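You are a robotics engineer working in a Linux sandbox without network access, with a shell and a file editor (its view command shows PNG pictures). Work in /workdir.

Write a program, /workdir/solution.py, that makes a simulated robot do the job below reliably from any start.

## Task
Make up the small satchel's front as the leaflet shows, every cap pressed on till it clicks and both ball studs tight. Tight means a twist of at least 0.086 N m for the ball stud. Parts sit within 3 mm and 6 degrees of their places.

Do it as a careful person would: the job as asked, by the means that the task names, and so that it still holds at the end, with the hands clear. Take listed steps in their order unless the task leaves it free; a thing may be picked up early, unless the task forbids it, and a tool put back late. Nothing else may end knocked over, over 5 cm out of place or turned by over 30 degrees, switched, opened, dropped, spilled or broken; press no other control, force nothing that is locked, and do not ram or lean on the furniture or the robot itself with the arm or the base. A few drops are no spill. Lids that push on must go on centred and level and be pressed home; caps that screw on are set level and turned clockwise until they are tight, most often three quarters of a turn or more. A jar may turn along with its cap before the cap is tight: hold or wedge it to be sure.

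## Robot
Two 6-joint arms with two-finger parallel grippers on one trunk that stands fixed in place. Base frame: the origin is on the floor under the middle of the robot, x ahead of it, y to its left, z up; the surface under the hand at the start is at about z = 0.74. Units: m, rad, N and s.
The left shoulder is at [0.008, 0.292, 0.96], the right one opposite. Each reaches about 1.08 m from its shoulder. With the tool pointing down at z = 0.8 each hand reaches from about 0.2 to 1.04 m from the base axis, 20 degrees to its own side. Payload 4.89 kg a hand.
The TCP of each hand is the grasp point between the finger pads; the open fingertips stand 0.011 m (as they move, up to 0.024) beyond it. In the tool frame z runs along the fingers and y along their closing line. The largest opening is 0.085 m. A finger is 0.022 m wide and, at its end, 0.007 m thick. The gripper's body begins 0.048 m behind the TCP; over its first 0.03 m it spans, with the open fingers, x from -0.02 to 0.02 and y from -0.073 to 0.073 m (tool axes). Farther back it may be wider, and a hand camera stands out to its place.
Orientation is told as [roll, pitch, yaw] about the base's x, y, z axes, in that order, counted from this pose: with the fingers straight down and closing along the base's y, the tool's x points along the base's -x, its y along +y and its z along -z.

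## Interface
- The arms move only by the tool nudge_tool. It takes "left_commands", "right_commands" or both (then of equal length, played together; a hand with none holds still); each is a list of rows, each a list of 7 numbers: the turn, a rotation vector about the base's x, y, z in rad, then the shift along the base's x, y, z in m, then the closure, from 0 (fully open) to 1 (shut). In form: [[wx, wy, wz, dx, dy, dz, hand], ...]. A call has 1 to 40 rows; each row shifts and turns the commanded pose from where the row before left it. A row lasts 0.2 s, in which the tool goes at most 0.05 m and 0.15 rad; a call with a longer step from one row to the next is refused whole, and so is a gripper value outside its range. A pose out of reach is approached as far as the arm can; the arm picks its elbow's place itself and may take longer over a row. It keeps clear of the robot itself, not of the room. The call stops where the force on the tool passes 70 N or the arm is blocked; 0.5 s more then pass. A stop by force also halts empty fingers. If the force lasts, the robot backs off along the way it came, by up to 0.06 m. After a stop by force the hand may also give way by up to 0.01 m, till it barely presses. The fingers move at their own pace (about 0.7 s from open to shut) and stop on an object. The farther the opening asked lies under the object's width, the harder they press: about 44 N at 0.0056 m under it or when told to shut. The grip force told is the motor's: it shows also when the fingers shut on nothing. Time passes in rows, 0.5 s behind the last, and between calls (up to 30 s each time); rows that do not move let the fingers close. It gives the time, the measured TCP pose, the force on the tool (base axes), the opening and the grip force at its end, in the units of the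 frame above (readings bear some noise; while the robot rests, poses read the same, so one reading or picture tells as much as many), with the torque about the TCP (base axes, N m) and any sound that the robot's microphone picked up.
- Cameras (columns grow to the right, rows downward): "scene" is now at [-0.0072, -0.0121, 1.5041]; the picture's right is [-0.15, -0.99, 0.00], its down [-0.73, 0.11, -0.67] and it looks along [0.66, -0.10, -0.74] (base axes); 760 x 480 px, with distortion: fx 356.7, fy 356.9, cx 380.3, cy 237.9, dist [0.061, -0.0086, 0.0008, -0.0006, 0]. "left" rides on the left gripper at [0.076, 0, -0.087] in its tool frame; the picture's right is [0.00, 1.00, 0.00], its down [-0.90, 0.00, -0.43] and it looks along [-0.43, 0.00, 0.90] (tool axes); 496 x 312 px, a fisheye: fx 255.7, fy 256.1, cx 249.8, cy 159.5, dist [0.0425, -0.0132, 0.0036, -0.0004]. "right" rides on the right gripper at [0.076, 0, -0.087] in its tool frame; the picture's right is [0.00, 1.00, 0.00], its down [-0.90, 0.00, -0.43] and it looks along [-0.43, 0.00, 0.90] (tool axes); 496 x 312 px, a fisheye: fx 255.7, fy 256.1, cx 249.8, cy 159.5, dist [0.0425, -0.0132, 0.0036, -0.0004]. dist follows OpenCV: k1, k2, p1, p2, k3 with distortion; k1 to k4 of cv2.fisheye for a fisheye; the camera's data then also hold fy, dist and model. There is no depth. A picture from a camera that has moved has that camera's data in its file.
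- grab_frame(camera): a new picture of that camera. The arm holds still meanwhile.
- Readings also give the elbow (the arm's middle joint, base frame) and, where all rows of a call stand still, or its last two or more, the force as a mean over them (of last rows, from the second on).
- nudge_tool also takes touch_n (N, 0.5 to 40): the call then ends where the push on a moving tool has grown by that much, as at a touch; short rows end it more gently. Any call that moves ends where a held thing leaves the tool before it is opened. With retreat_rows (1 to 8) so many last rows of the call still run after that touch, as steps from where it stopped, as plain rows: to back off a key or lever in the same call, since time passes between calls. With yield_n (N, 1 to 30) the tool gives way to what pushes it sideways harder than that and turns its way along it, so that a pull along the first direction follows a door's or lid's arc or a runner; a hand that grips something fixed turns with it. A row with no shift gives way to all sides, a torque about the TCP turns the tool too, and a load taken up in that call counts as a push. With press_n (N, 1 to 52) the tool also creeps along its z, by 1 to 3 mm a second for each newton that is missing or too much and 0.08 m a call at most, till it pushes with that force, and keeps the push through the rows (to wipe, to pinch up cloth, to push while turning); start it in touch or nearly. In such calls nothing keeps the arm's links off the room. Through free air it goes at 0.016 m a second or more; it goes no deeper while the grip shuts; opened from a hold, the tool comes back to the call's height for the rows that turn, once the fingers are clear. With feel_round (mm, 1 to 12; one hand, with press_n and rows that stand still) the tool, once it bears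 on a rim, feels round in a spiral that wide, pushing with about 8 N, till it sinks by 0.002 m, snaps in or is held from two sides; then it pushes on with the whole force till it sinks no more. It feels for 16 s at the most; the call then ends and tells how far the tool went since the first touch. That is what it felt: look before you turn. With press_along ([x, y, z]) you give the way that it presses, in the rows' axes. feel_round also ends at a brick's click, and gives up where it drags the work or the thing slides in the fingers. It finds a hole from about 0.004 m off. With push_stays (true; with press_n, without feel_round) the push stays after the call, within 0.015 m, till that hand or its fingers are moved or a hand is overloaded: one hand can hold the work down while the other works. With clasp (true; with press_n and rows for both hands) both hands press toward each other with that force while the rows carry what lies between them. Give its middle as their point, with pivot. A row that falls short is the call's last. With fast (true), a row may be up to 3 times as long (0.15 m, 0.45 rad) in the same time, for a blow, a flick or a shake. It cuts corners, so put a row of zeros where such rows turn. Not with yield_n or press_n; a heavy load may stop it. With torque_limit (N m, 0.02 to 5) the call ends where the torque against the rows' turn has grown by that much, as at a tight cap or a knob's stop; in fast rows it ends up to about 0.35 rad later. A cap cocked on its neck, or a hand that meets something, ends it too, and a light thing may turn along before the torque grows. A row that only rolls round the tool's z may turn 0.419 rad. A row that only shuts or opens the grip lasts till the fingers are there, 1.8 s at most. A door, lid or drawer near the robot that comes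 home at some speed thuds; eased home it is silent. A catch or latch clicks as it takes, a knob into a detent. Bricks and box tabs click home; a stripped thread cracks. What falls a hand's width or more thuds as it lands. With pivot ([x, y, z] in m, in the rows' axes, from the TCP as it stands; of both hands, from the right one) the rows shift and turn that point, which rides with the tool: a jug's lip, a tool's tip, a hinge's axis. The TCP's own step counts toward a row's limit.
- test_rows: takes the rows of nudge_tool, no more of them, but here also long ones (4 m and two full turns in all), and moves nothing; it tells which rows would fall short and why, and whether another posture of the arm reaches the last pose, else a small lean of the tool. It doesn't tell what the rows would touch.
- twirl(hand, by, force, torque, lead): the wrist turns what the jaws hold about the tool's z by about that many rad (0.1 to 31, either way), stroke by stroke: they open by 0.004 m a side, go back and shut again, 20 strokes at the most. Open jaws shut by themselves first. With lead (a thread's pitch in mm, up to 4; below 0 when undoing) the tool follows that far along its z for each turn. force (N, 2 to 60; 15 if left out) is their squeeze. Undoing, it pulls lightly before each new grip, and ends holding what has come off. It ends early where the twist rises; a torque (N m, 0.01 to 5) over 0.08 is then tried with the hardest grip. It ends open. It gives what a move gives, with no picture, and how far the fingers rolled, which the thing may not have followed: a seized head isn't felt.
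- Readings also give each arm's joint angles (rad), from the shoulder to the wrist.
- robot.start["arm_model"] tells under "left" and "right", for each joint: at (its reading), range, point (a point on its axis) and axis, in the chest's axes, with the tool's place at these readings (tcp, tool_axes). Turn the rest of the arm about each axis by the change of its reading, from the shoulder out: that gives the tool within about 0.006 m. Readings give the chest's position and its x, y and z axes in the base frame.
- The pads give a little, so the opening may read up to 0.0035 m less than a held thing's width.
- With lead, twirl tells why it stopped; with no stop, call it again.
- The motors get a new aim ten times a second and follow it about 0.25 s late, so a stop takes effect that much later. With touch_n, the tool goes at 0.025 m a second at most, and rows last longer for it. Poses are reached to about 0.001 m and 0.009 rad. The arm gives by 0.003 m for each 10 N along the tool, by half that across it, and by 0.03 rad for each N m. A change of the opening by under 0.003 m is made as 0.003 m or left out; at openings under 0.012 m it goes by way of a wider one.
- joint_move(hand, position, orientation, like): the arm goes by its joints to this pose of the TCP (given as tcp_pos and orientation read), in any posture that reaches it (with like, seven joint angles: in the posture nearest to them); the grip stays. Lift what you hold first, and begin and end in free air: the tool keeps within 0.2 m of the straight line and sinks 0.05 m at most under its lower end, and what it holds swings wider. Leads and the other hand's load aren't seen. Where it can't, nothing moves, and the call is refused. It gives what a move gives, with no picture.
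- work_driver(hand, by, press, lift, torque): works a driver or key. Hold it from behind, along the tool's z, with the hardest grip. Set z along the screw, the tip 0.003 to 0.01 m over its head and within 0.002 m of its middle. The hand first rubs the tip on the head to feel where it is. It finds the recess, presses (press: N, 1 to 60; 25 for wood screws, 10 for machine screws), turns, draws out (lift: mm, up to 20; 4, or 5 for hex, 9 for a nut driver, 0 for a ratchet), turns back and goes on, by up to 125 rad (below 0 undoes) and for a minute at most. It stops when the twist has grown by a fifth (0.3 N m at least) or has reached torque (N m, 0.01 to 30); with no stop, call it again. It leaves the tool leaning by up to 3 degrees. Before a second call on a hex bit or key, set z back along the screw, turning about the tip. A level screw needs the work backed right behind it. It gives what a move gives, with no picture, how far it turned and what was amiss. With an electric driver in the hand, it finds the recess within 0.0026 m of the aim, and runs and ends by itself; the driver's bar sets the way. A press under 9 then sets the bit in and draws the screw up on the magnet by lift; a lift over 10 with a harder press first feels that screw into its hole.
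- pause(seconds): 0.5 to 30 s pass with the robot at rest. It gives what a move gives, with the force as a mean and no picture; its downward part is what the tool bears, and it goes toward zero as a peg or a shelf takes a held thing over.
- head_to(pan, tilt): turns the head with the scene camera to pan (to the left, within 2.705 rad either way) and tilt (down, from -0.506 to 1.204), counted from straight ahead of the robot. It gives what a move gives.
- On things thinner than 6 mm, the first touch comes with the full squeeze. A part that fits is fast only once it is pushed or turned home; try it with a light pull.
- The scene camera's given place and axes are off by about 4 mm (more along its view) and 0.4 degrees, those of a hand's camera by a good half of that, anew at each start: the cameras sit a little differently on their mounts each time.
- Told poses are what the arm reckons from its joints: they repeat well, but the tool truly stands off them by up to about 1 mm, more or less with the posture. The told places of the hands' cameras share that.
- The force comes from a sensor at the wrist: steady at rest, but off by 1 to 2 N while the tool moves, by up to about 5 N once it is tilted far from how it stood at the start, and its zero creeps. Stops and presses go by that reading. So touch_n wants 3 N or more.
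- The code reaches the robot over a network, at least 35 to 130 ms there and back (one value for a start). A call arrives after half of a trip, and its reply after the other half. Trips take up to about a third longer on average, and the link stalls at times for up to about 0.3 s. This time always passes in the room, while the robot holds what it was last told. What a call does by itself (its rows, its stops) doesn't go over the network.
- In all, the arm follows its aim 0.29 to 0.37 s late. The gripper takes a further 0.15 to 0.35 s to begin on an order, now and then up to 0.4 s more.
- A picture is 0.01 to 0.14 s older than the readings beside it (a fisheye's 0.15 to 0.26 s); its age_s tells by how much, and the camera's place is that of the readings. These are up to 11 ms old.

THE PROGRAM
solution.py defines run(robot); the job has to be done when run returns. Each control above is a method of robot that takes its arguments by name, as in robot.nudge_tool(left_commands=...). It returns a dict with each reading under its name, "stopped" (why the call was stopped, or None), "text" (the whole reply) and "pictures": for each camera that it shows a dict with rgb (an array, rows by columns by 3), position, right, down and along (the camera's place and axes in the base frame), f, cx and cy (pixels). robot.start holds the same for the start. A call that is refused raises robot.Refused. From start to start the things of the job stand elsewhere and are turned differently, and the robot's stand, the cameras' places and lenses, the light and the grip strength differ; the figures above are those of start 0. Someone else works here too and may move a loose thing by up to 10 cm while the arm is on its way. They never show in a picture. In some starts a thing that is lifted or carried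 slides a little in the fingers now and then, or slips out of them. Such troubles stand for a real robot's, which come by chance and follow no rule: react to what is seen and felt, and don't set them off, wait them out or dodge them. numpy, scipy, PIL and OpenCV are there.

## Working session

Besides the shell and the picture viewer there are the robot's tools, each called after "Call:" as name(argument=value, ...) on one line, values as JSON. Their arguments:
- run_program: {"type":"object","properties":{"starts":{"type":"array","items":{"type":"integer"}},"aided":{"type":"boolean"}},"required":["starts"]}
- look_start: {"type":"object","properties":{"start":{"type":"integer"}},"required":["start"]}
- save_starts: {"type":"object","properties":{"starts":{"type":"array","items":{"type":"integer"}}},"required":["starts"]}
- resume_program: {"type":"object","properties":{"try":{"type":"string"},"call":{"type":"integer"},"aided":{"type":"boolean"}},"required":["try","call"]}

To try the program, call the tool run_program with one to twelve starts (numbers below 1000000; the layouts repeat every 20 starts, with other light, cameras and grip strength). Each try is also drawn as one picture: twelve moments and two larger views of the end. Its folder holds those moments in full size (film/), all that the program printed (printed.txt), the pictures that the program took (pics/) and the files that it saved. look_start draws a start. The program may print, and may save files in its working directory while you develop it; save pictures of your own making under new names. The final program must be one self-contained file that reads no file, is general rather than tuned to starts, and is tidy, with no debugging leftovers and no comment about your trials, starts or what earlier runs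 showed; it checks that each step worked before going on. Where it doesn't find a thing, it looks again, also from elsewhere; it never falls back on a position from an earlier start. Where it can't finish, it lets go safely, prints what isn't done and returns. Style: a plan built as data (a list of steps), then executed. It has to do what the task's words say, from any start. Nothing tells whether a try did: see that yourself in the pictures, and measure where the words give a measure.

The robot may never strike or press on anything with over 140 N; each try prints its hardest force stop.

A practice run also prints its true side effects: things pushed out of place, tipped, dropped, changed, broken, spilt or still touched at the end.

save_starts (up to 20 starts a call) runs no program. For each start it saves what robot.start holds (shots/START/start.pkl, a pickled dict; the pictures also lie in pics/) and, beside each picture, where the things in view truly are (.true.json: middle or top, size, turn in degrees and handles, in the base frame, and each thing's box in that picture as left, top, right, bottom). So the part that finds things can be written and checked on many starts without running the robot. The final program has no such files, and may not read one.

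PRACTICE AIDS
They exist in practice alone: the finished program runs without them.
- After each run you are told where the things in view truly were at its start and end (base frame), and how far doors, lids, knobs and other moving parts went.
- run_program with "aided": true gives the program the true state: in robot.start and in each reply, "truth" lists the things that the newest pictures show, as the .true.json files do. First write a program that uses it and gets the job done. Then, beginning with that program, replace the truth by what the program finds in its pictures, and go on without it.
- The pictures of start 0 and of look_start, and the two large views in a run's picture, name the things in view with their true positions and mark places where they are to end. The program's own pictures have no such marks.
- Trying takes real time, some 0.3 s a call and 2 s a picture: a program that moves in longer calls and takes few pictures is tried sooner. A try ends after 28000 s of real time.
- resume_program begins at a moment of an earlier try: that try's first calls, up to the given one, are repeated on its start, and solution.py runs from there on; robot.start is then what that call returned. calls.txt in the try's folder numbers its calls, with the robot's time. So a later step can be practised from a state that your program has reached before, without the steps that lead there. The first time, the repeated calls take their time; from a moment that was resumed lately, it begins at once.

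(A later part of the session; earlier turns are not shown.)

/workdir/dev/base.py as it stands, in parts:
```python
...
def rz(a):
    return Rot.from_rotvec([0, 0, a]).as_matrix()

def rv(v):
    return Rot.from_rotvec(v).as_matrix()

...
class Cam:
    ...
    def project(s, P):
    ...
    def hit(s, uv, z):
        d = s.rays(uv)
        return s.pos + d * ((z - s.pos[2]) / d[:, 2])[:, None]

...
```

Call:
run_program(starts=[0], aided=true)

```text
start 0: the program ran to its end; ended at 142 s after 120 calls; force stops 0; side effects: none; picture: runs/006_start0/film.png
truly, at the start (base frame, m): small satchel middle [0.715, -0.137, 0.77], turned -87.0 degrees; pocket panel middle [0.569, 0.182, 0.759], turned -104.0 degrees; flap panel middle [0.656, 0.16, 0.759], turned -104.0 degrees; cat badge middle [0.756, 0.134, 0.759], turned -104.0 degrees; closing strap middle [0.632, -0.363, 0.759], turned -73.0 degrees; ring tab middle [0.777, 0.209, 0.759], turned -104.0 degrees; silver concho middle [0.703, -0.443, 0.757], turned -73.0 degrees; closing strap middle [0.647, -0.41, 0.759], turned -73.0 degrees; ring tab middle [0.739, 0.058, 0.759], turned -104.0 degrees; silver concho middle [0.716, -0.486, 0.757], turned -73.0 degrees; ball stud middle [0.73, -0.428, 0.756], turned -52.0 degrees; ball stud middle [0.759, -0.472, 0.768], turned -73.0 degrees; rivet cap middle [0.574, -0.483, 0.758], turned -73.0 degrees; rivet cap middle [0.587, -0.526, 0.758], turned -73.0 degrees; rivet cap middle [0.601, -0.569, 0.758], turned -73.0 degrees; rivet cap middle [0.617, -0.47, 0.758], turned -73.0 degrees
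truly, at the end (base frame, m): small satchel middle [0.715, -0.137, 0.77], turned -87.0 degrees; pocket panel middle [0.569, 0.182, 0.759], turned -104.0 degrees; flap panel middle [0.656, 0.16, 0.759], turned -104.0 degrees; cat badge middle [0.756, 0.134, 0.759], turned -104.0 degrees; closing strap middle [0.632, -0.363, 0.759], turned -73.0 degrees; ring tab middle [0.777, 0.209, 0.759], turned -104.0 degrees; silver concho middle [0.703, -0.443, 0.757], turned -73.0 degrees; closing strap middle [0.647, -0.41, 0.759], turned -73.0 degrees; ring tab middle [0.739, 0.058, 0.759], turned -104.0 degrees; silver concho middle [0.716, -0.486, 0.757], turned -73.0 degrees; ball stud middle [0.73, -0.428, 0.756], turned -52.0 degrees; ball stud middle [0.759, -0.472, 0.768], turned -73.0 degrees; rivet cap middle [0.574, -0.483, 0.758], turned -73.0 degrees; rivet cap middle [0.587, -0.526, 0.758], turned -73.0 degrees; rivet cap middle [0.601, -0.569, 0.758], turned -73.0 degrees; rivet cap middle [0.617, -0.47, 0.758], turned -73.0 degrees
x.2 0.2:0.0 0.4:0.0 0.6:0.9 0.8:0.9 1.0:0.9 1.2:0.9 1.4:0.9 1.6:2.0 1.8:2.0 2.0:2.0 2.2:2.0 2.4:2.0 2.2:2.0 2.0:2.0 1.8:2.0 1.6:2.0 1.4:2.0 1.2:0.9 1.0:1.0 0.8:1.0 0.6:1.0 0.4:1.0 0.2:-0.2 0.0:-0.1
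y.7 0.7:0.9 1.4:0.9 2.1:2.1 2.8:2.8 3.5:2.8 4.2:4.1 3.5:4.1 2.8:3.1 2.1:2.0 1.4:2.0 0.7:1.0 -0.0:0.0
y outback 0.2:0.5 0.5:0.5 0.8:0.8 1.0:1.1 1.2:1.3 1.5:1.4 1.8:1.6 2.0:1.8
y outback 2 calls 5.0:4.9 0.2:-0.1 5.2:5.1 0.5:0.5 5.5:5.5 0.8:0.4 5.8:5.4 1.0:0.7 6.0:6.0 1.2:0.9 6.2:5.9 1.5:0.9
x rows 2.2:2.0 4.5:4.2 6.8:6.0 9.0:7.1 11.2:8.9
z.3 0.3:0.0 0.6:0.0 0.9:0.8 1.2:0.8 1.5:0.8 1.8:1.7 2.1:1.7 2.4:1.7
yaw2 2.0:0.0 4.0:0.0 6.0:9.0 8.0:9.0 10.0:9.0 12.0:9.0 14.0:9.0 16.0:17.0 18.0:17.0 20.0:17.0 22.0:17.0 24.0:26.0
yaw outback 2.0:-5.0 4.0:0.0 6.0:4.0 8.0:7.0 10.0:11.0 12.0:5.0 14.0:10.0 16.0:14.0
yaw 2 calls 50.0:44.0 2.0:0.0 52.0:53.0 4.0:4.0 54.0:49.0 6.0:3.0 56.0:51.0 8.0:5.0 58.0:56.0 10.0:9.0 60.0:56.0 12.0:12.0
roll3 3.0:0.0 6.0:9.1 9.0:9.1 12.0:9.1 15.0:18.1 18.0:18.1 21.0:18.1 24.0:27.8
time: 142.2
left_tcp_pos: [0.6085, 0.0025, 0.9024]
left_orientation: [0.026, 0.004, 0.053]
left_contact_force: [-0.5, 0.0, 0.1]
left_moment: [-0.02, -0.06, -0.01]
left_finger_gap: 0.0851
left_grasp_force: 0.0
left_joint angles: [0.463, 0.569, 0.0, 1.457, 2.011, 1.592, 0.515]
left_elbow: [0.2622, 0.3122, 1.3178]
right_tcp_pos: [0.3427, -0.4441, 0.9944]
right_orientation: [-0.003, -0.002, 0.0]
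right_contact_force: [-0.1, 0.2, -0.1]
right_moment: [-0.03, -0.02, 0.01]
right_finger_gap: 0.0851
right_grasp_force: 0.0
right_joint angles: [-0.576, -0.585, 0.0, 2.356, 1.775, 1.573, -0.576]
right_elbow: [-0.1331, -0.286, 1.3143]
left joints allow a turn about the tool's z of: [3.491, -2.443]
chest position: [-0.0001, -0.0, 0.9599]
chest axes: [[1.0, 0.0, 0.0], [0.0, 1.0, 0.0], [0.0, 0.0, 1.0]]
head pan, tilt: [-0.152, 0.836]
```

```bash
cd /workdir && head -12 runs/006_start0/printed.txt
```

```text
x.2 0.2:0.0 0.4:0.0 0.6:0.9 0.8:0.9 1.0:0.9 1.2:0.9 1.4:0.9 1.6:2.0 1.8:2.0 2.0:2.0 2.2:2.0 2.4:2.0 2.2:2.0 2.0:2.0 1.8:2.0 1.6:2.0 1.4:2.0 1.2:0.9 1.0:1.0 0.8:1.0 0.6:1.0 0.4:1.0 0.2:-0.2 0.0:-0.1
y.7 0.7:0.9 1.4:0.9 2.1:2.1 2.8:2.8 3.5:2.8 4.2:4.1 3.5:4.1 2.8:3.1 2.1:2.0 1.4:2.0 0.7:1.0 -0.0:0.0
y outback 0.2:0.5 0.5:0.5 0.8:0.8 1.0:1.1 1.2:1.3 1.5:1.4 1.8:1.6 2.0:1.8
y outback 2 calls 5.0:4.9 0.2:-0.1 5.2:5.1 0.5:0.5 5.5:5.5 0.8:0.4 5.8:5.4 1.0:0.7 6.0:6.0 1.2:0.9 6.2:5.9 1.5:0.9
x rows 2.2:2.0 4.5:4.2 6.8:6.0 9.0:7.1 11.2:8.9
z.3 0.3:0.0 0.6:0.0 0.9:0.8 1.2:0.8 1.5:0.8 1.8:1.7 2.1:1.7 2.4:1.7
yaw2 2.0:0.0 4.0:0.0 6.0:9.0 8.0:9.0 10.0:9.0 12.0:9.0 14.0:9.0 16.0:17.0 18.0:17.0 20.0:17.0 22.0:17.0 24.0:26.0
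yaw outback 2.0:-5.0 4.0:0.0 6.0:4.0 8.0:7.0 10.0:11.0 12.0:5.0 14.0:10.0 16.0:14.0
yaw 2 calls 50.0:44.0 2.0:0.0 52.0:53.0 4.0:4.0 54.0:49.0 6.0:3.0 56.0:51.0 8.0:5.0 58.0:56.0 10.0:9.0 60.0:56.0 12.0:12.0
roll3 3.0:0.0 6.0:9.1 9.0:9.1 12.0:9.1 15.0:18.1 18.0:18.1 21.0:18.1 24.0:27.8
time: 142.2
left_tcp_pos: [0.6085, 0.0025, 0.9024]
```

```bash
cd /workdir
cat > dev/ba0.py <<'EOF'
import sys; sys.path.insert(0,'/workdir/dev')
from base import *
from scipy.optimize import least_squares
np.set_printoptions(precision=2,suppress=True,linewidth=200)
S=pickle.load(open('/workdir/runs/005_start0/shots.pkl','rb'))
def blobs(c):
    g=c.rgb.astype(np.float32).max(2)
    bg=cv2.morphologyEx(g,cv2.MORPH_CLOSE,cv2.getStructuringElement(cv2.MORPH_ELLIPSE,(15,15)))
    bg=cv2.medianBlur(g.astype(np.uint8),21).astype(np.float32)
    m=(g<0.6*bg).astype(np.uint8)
    n,lab,st,ce=cv2.connectedComponentsWithStats(m)
    return np.array([ce[i] for i in range(1,n) if 12<st[i,4]<130 and st[i,4]>0.55*st[i,2]*st[i,3] and max(st[i,2],st[i,3])<15])
keys=[k for k in S if k[:2] in('LF','LP')]
cams={k:Cam(S[k]) for k in keys}
B={k:blobs(cams[k]) for k in keys}
pts=np.vstack([cams[k].hit(B[k],0.761) for k in keys])
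seeds=[]
for p in pts:
    near=pts[np.linalg.norm(pts-p,axis=1)<0.006]
    if len(near)>=3 and all(np.linalg.norm(p-s)>0.012 for s in seeds) and 0<p[1]<0.3 and .5<p[0]<.8: seeds.append(near.mean(0))
seeds=np.array(seeds); print(len(seeds))
obs=[]
for k in keys:
    H=cams[k].hit(B[k],0.761)
    for h,uv in zip(H,B[k]):
        d=np.linalg.norm(seeds-h,axis=1)
        if d.min()<0.007: obs.append((k,d.argmin(),uv))
def corr(p,x):
    c=Cam(p); c.pos=c.pos+x[:3]@c.R; c.R=rv(x[3:6]).T@c.R
    if len(x)>6: c.K[0,0]*=1+x[6]; c.K[1,1]*=1+x[6]
    return c
def res(x):
    cs={k:corr(S[k],x[:7]) for k in keys}; P=np.c_[x[8:].reshape(-1,2),np.full(len(seeds),x[7])]
    return np.concatenate([cs[k].project(P[i])-uv for k,i,uv in obs])
r=least_squares(res,np.r_[np.zeros(7),0.761,seeds[:,:2].ravel()],loss='soft_l1',f_scale=0.3,x_scale=1e-3)
print(r.x[:8]*1e3,np.median(abs(r.fun)),len(obs))
P=r.x[8:].reshape(-1,2); a=np.radians(-104)
print(((P-[0.656,0.16])@np.array([[np.cos(a),-np.sin(a)],[np.sin(a),np.cos(a)]])*1e3))
def ortho(c,cen,yaw,w,h,z,res=0.00015):
    u=np.arange(-w/2,w/2,res); v=np.arange(h/2,-h/2,-res); U,V=np.meshgrid(u,v)
    P=np.stack([U,V,0*U],-1)@rz(yaw).T+[cen[0],cen[1],z]
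    uv=c.project(P).astype(np.float32)
    im=cv2.remap(c.rgb,uv[...,0],uv[...,1],cv2.INTER_CUBIC)[:,:,::-1].copy()
    for x in np.arange(-0.15,0.151,0.01):
        for y in np.arange(-0.1,0.101,0.01):
            cv2.drawMarker(im,(int(round((x+w/2)/res)),int(round((h/2-y)/res))),(255,0,255) if abs(x)+abs(y)>1e-6 else (255,0,0),cv2.MARKER_CROSS,5,1)
    return im
x=r.x[:7]; z=r.x[7]
A=ortho(corr(S['LP1'],x),(0.656,0.16),a,0.225,0.066,z); Bm=ortho(corr(S['LP0'],x),(0.569,0.182),a,0.225,0.066,z)
C=np.hstack([ortho(corr(S['LP2'],x),(0.756,0.134),a,0.075,0.066,z,0.0001),ortho(corr(S['LP3'],x),(0.739,0.058),a,0.075,0.066,z,0.0001)])
W=min(A.shape[1],C.shape[1])
cv2.imwrite('/workdir/pics/t.png',np.vstack([A[:,:W],Bm[:,:W],C[:,:W]]))
Sa=ortho(corr(S['LS0'],x),(0.715,-0.137),np.radians(-87),0.24,0.2,z+0.039,0.00018)
cv2.imwrite('/workdir/pics/t2.png',Sa)
EOF
python3 dev/ba0.py
```

```text
16
[  1.58  -1.6    0.29  -5.69   0.74  -2.07   0.18 760.69] 0.12027701585758166 118
[[  0.14 -14.24]
 [ 89.19   6.02]
 [ 54.34   6.24]
 [ 15.4    8.61]
 [-14.66   8.82]
 [-53.76   7.14]
 [-88.75   7.44]
 [ 79.7   93.67]
 [  0.97  85.79]
 [ 16.2  108.62]
 [-13.88 108.92]
 [-77.35  94.74]
 [-54.47 -92.88]
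 [-89.51 -92.51]
 [ 88.35 -93.83]
 [ 53.44 -93.7 ]]
```

View /workdir/pics/t.png

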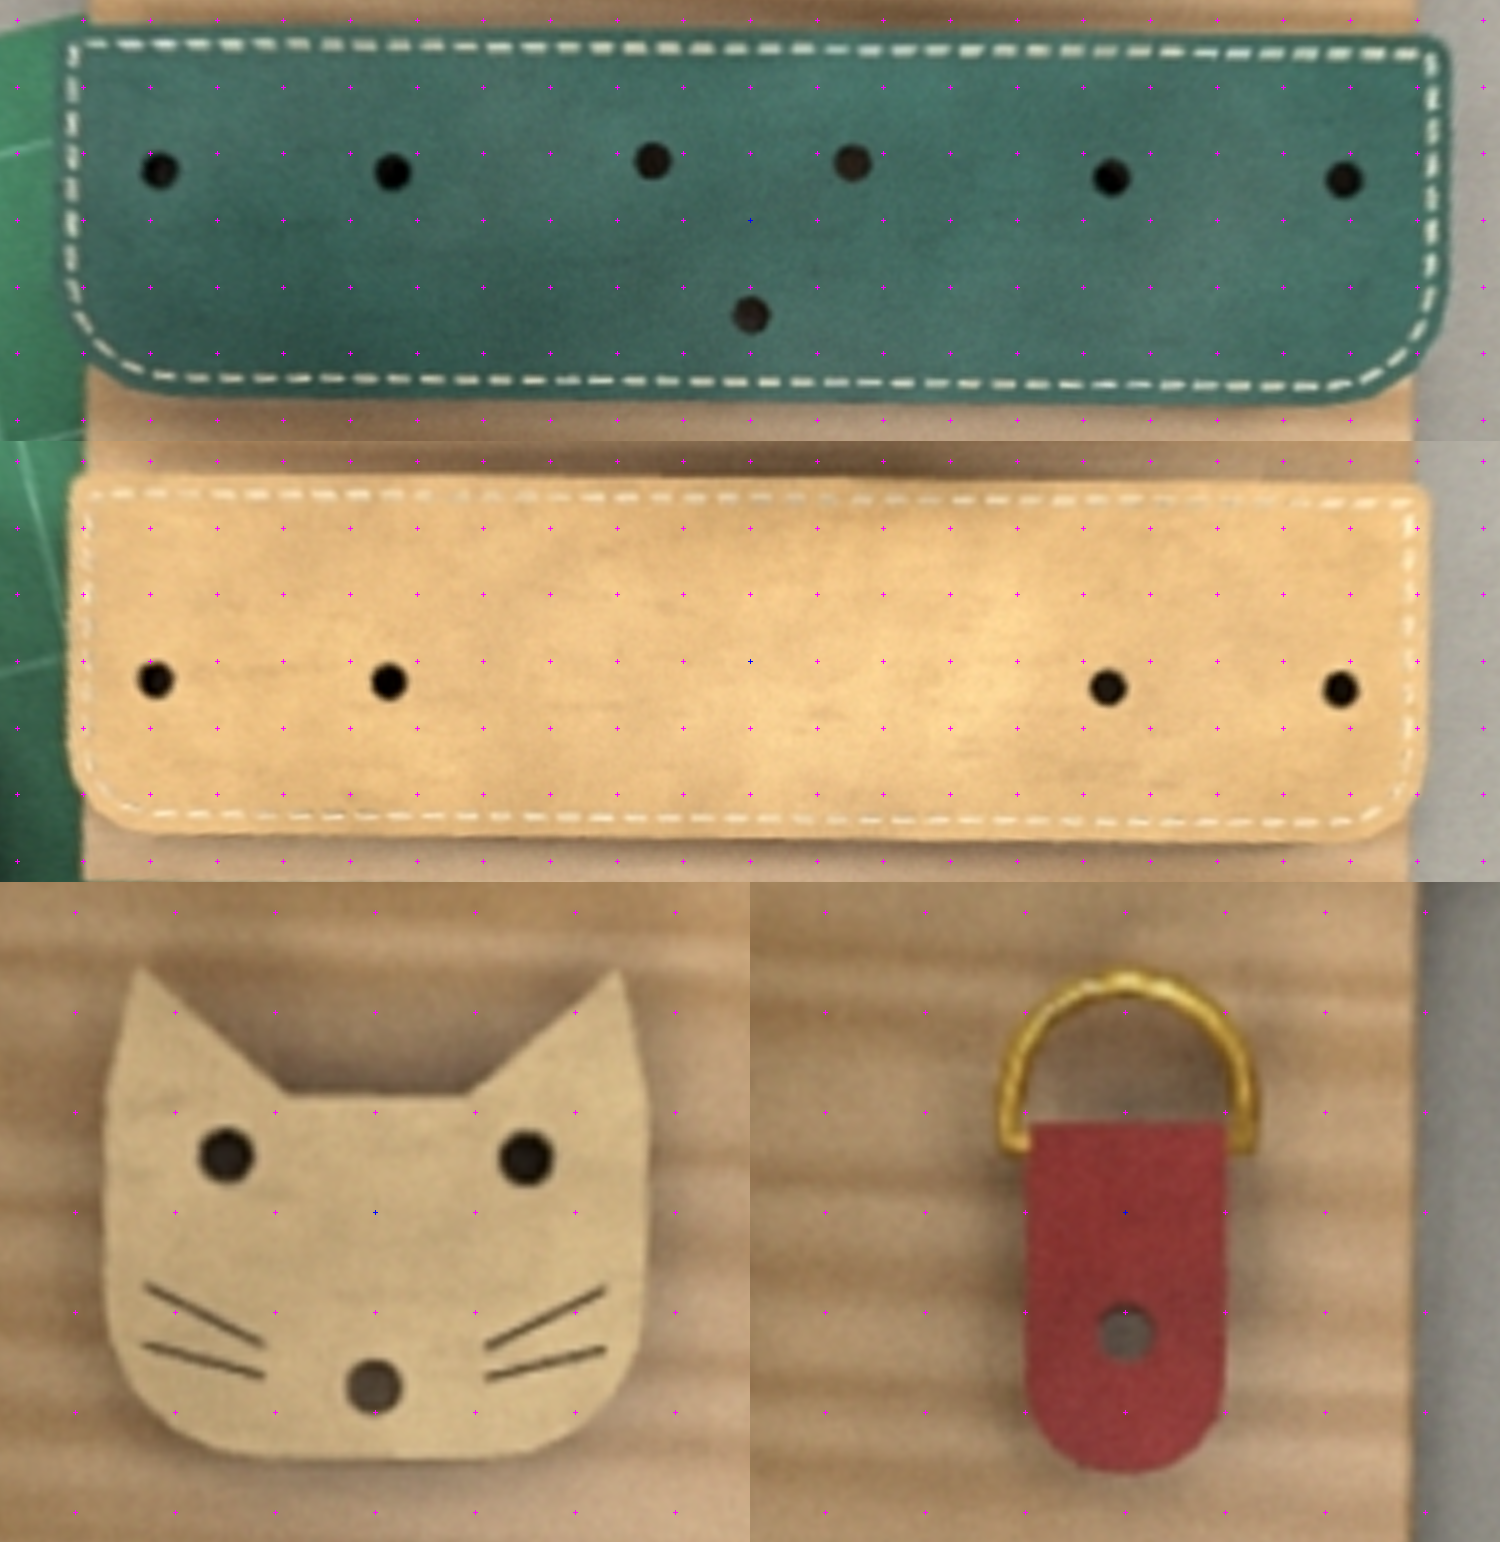

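View /workdir/pics/t2.png

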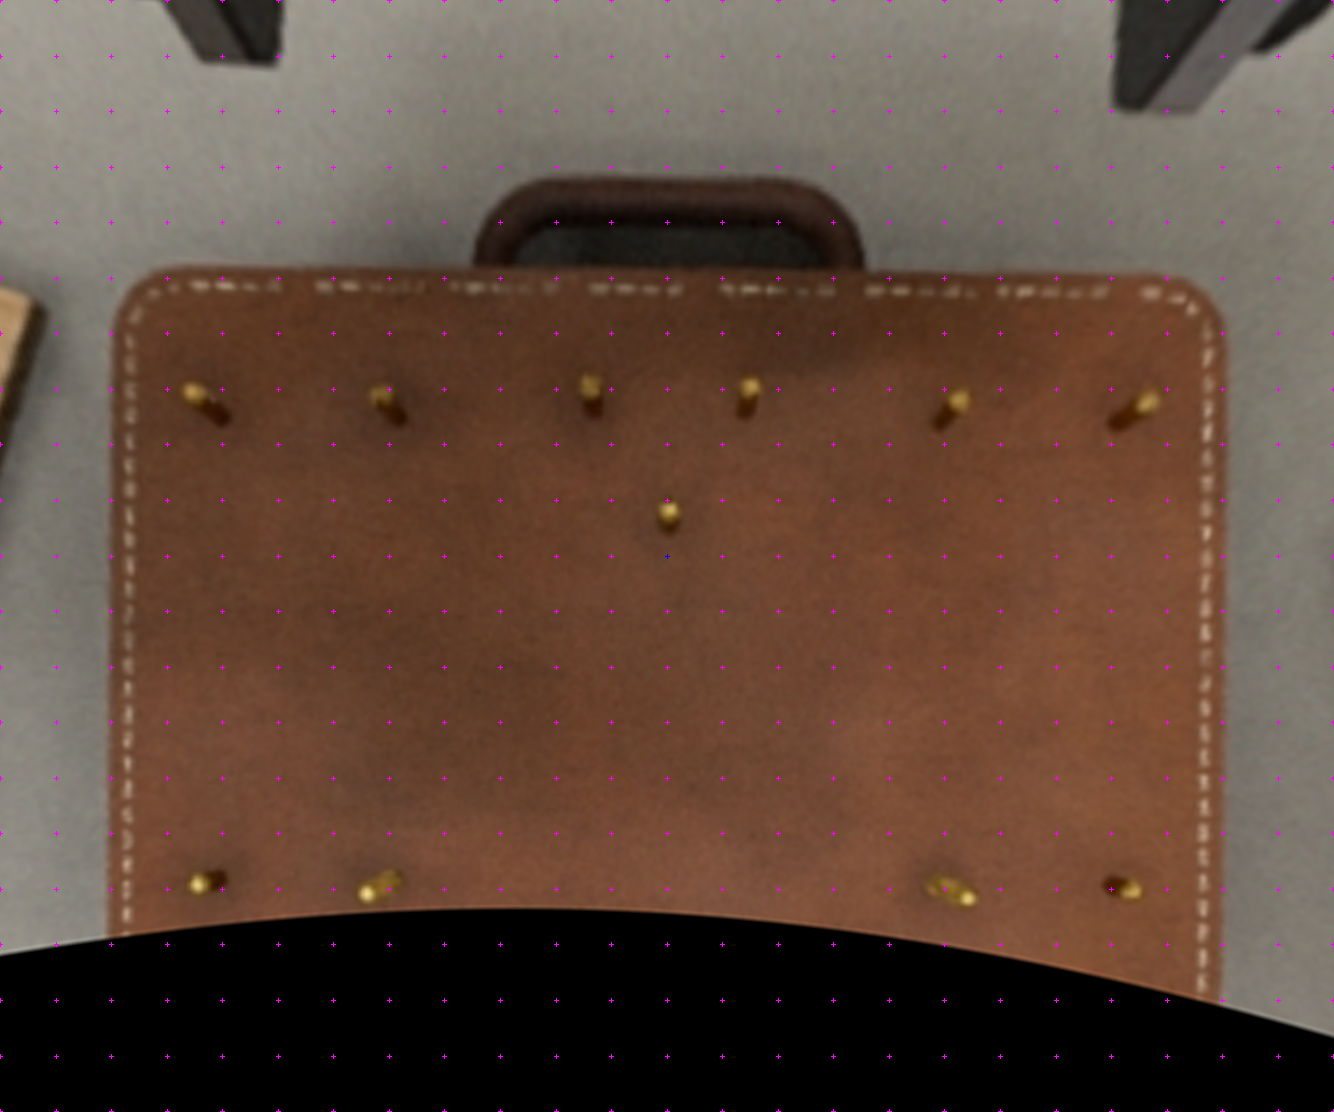

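```bash
cd /workdir && cat >> dev/ba0.py <<'EOF'
Sa=ortho(corr(S['LS0'],x),(0.715,-0.137),np.radians(-87.3),0.24,0.2,z+0.019,0.0003)
Sb=ortho(corr(S['LS2'],x),(0.715,-0.137),np.radians(-87.3),0.24,0.2,z+0.019,0.0003)
S1=pickle.load(open('/workdir/runs/003_start0/shots.pkl','rb'))
St=ortho(Cam(S1['R1']),(0.647,-0.41),np.radians(-73+90),0.16,0.03,0.761,0.0001)
S2=pickle.load(open('/workdir/runs/004_start0/shots.pkl','rb'))
def crop(k): return cv2.resize(S2[k]['rgb'][170:290,120:380,::-1],None,fx=3,fy=3,interpolation=cv2.INTER_CUBIC)
G=np.hstack([crop('LG0'),crop('LG0.75')]); G=(255*(G/255.)**0.6).astype(np.uint8)
W=1560
cv2.imwrite('/workdir/pics/t2.png',np.vstack([np.hstack([Sa,Sb])[:,:W],St[:,:W],G[:,:W]]))
EOF
python3 dev/ba0.py >/dev/null
```

```text
(no output)
```

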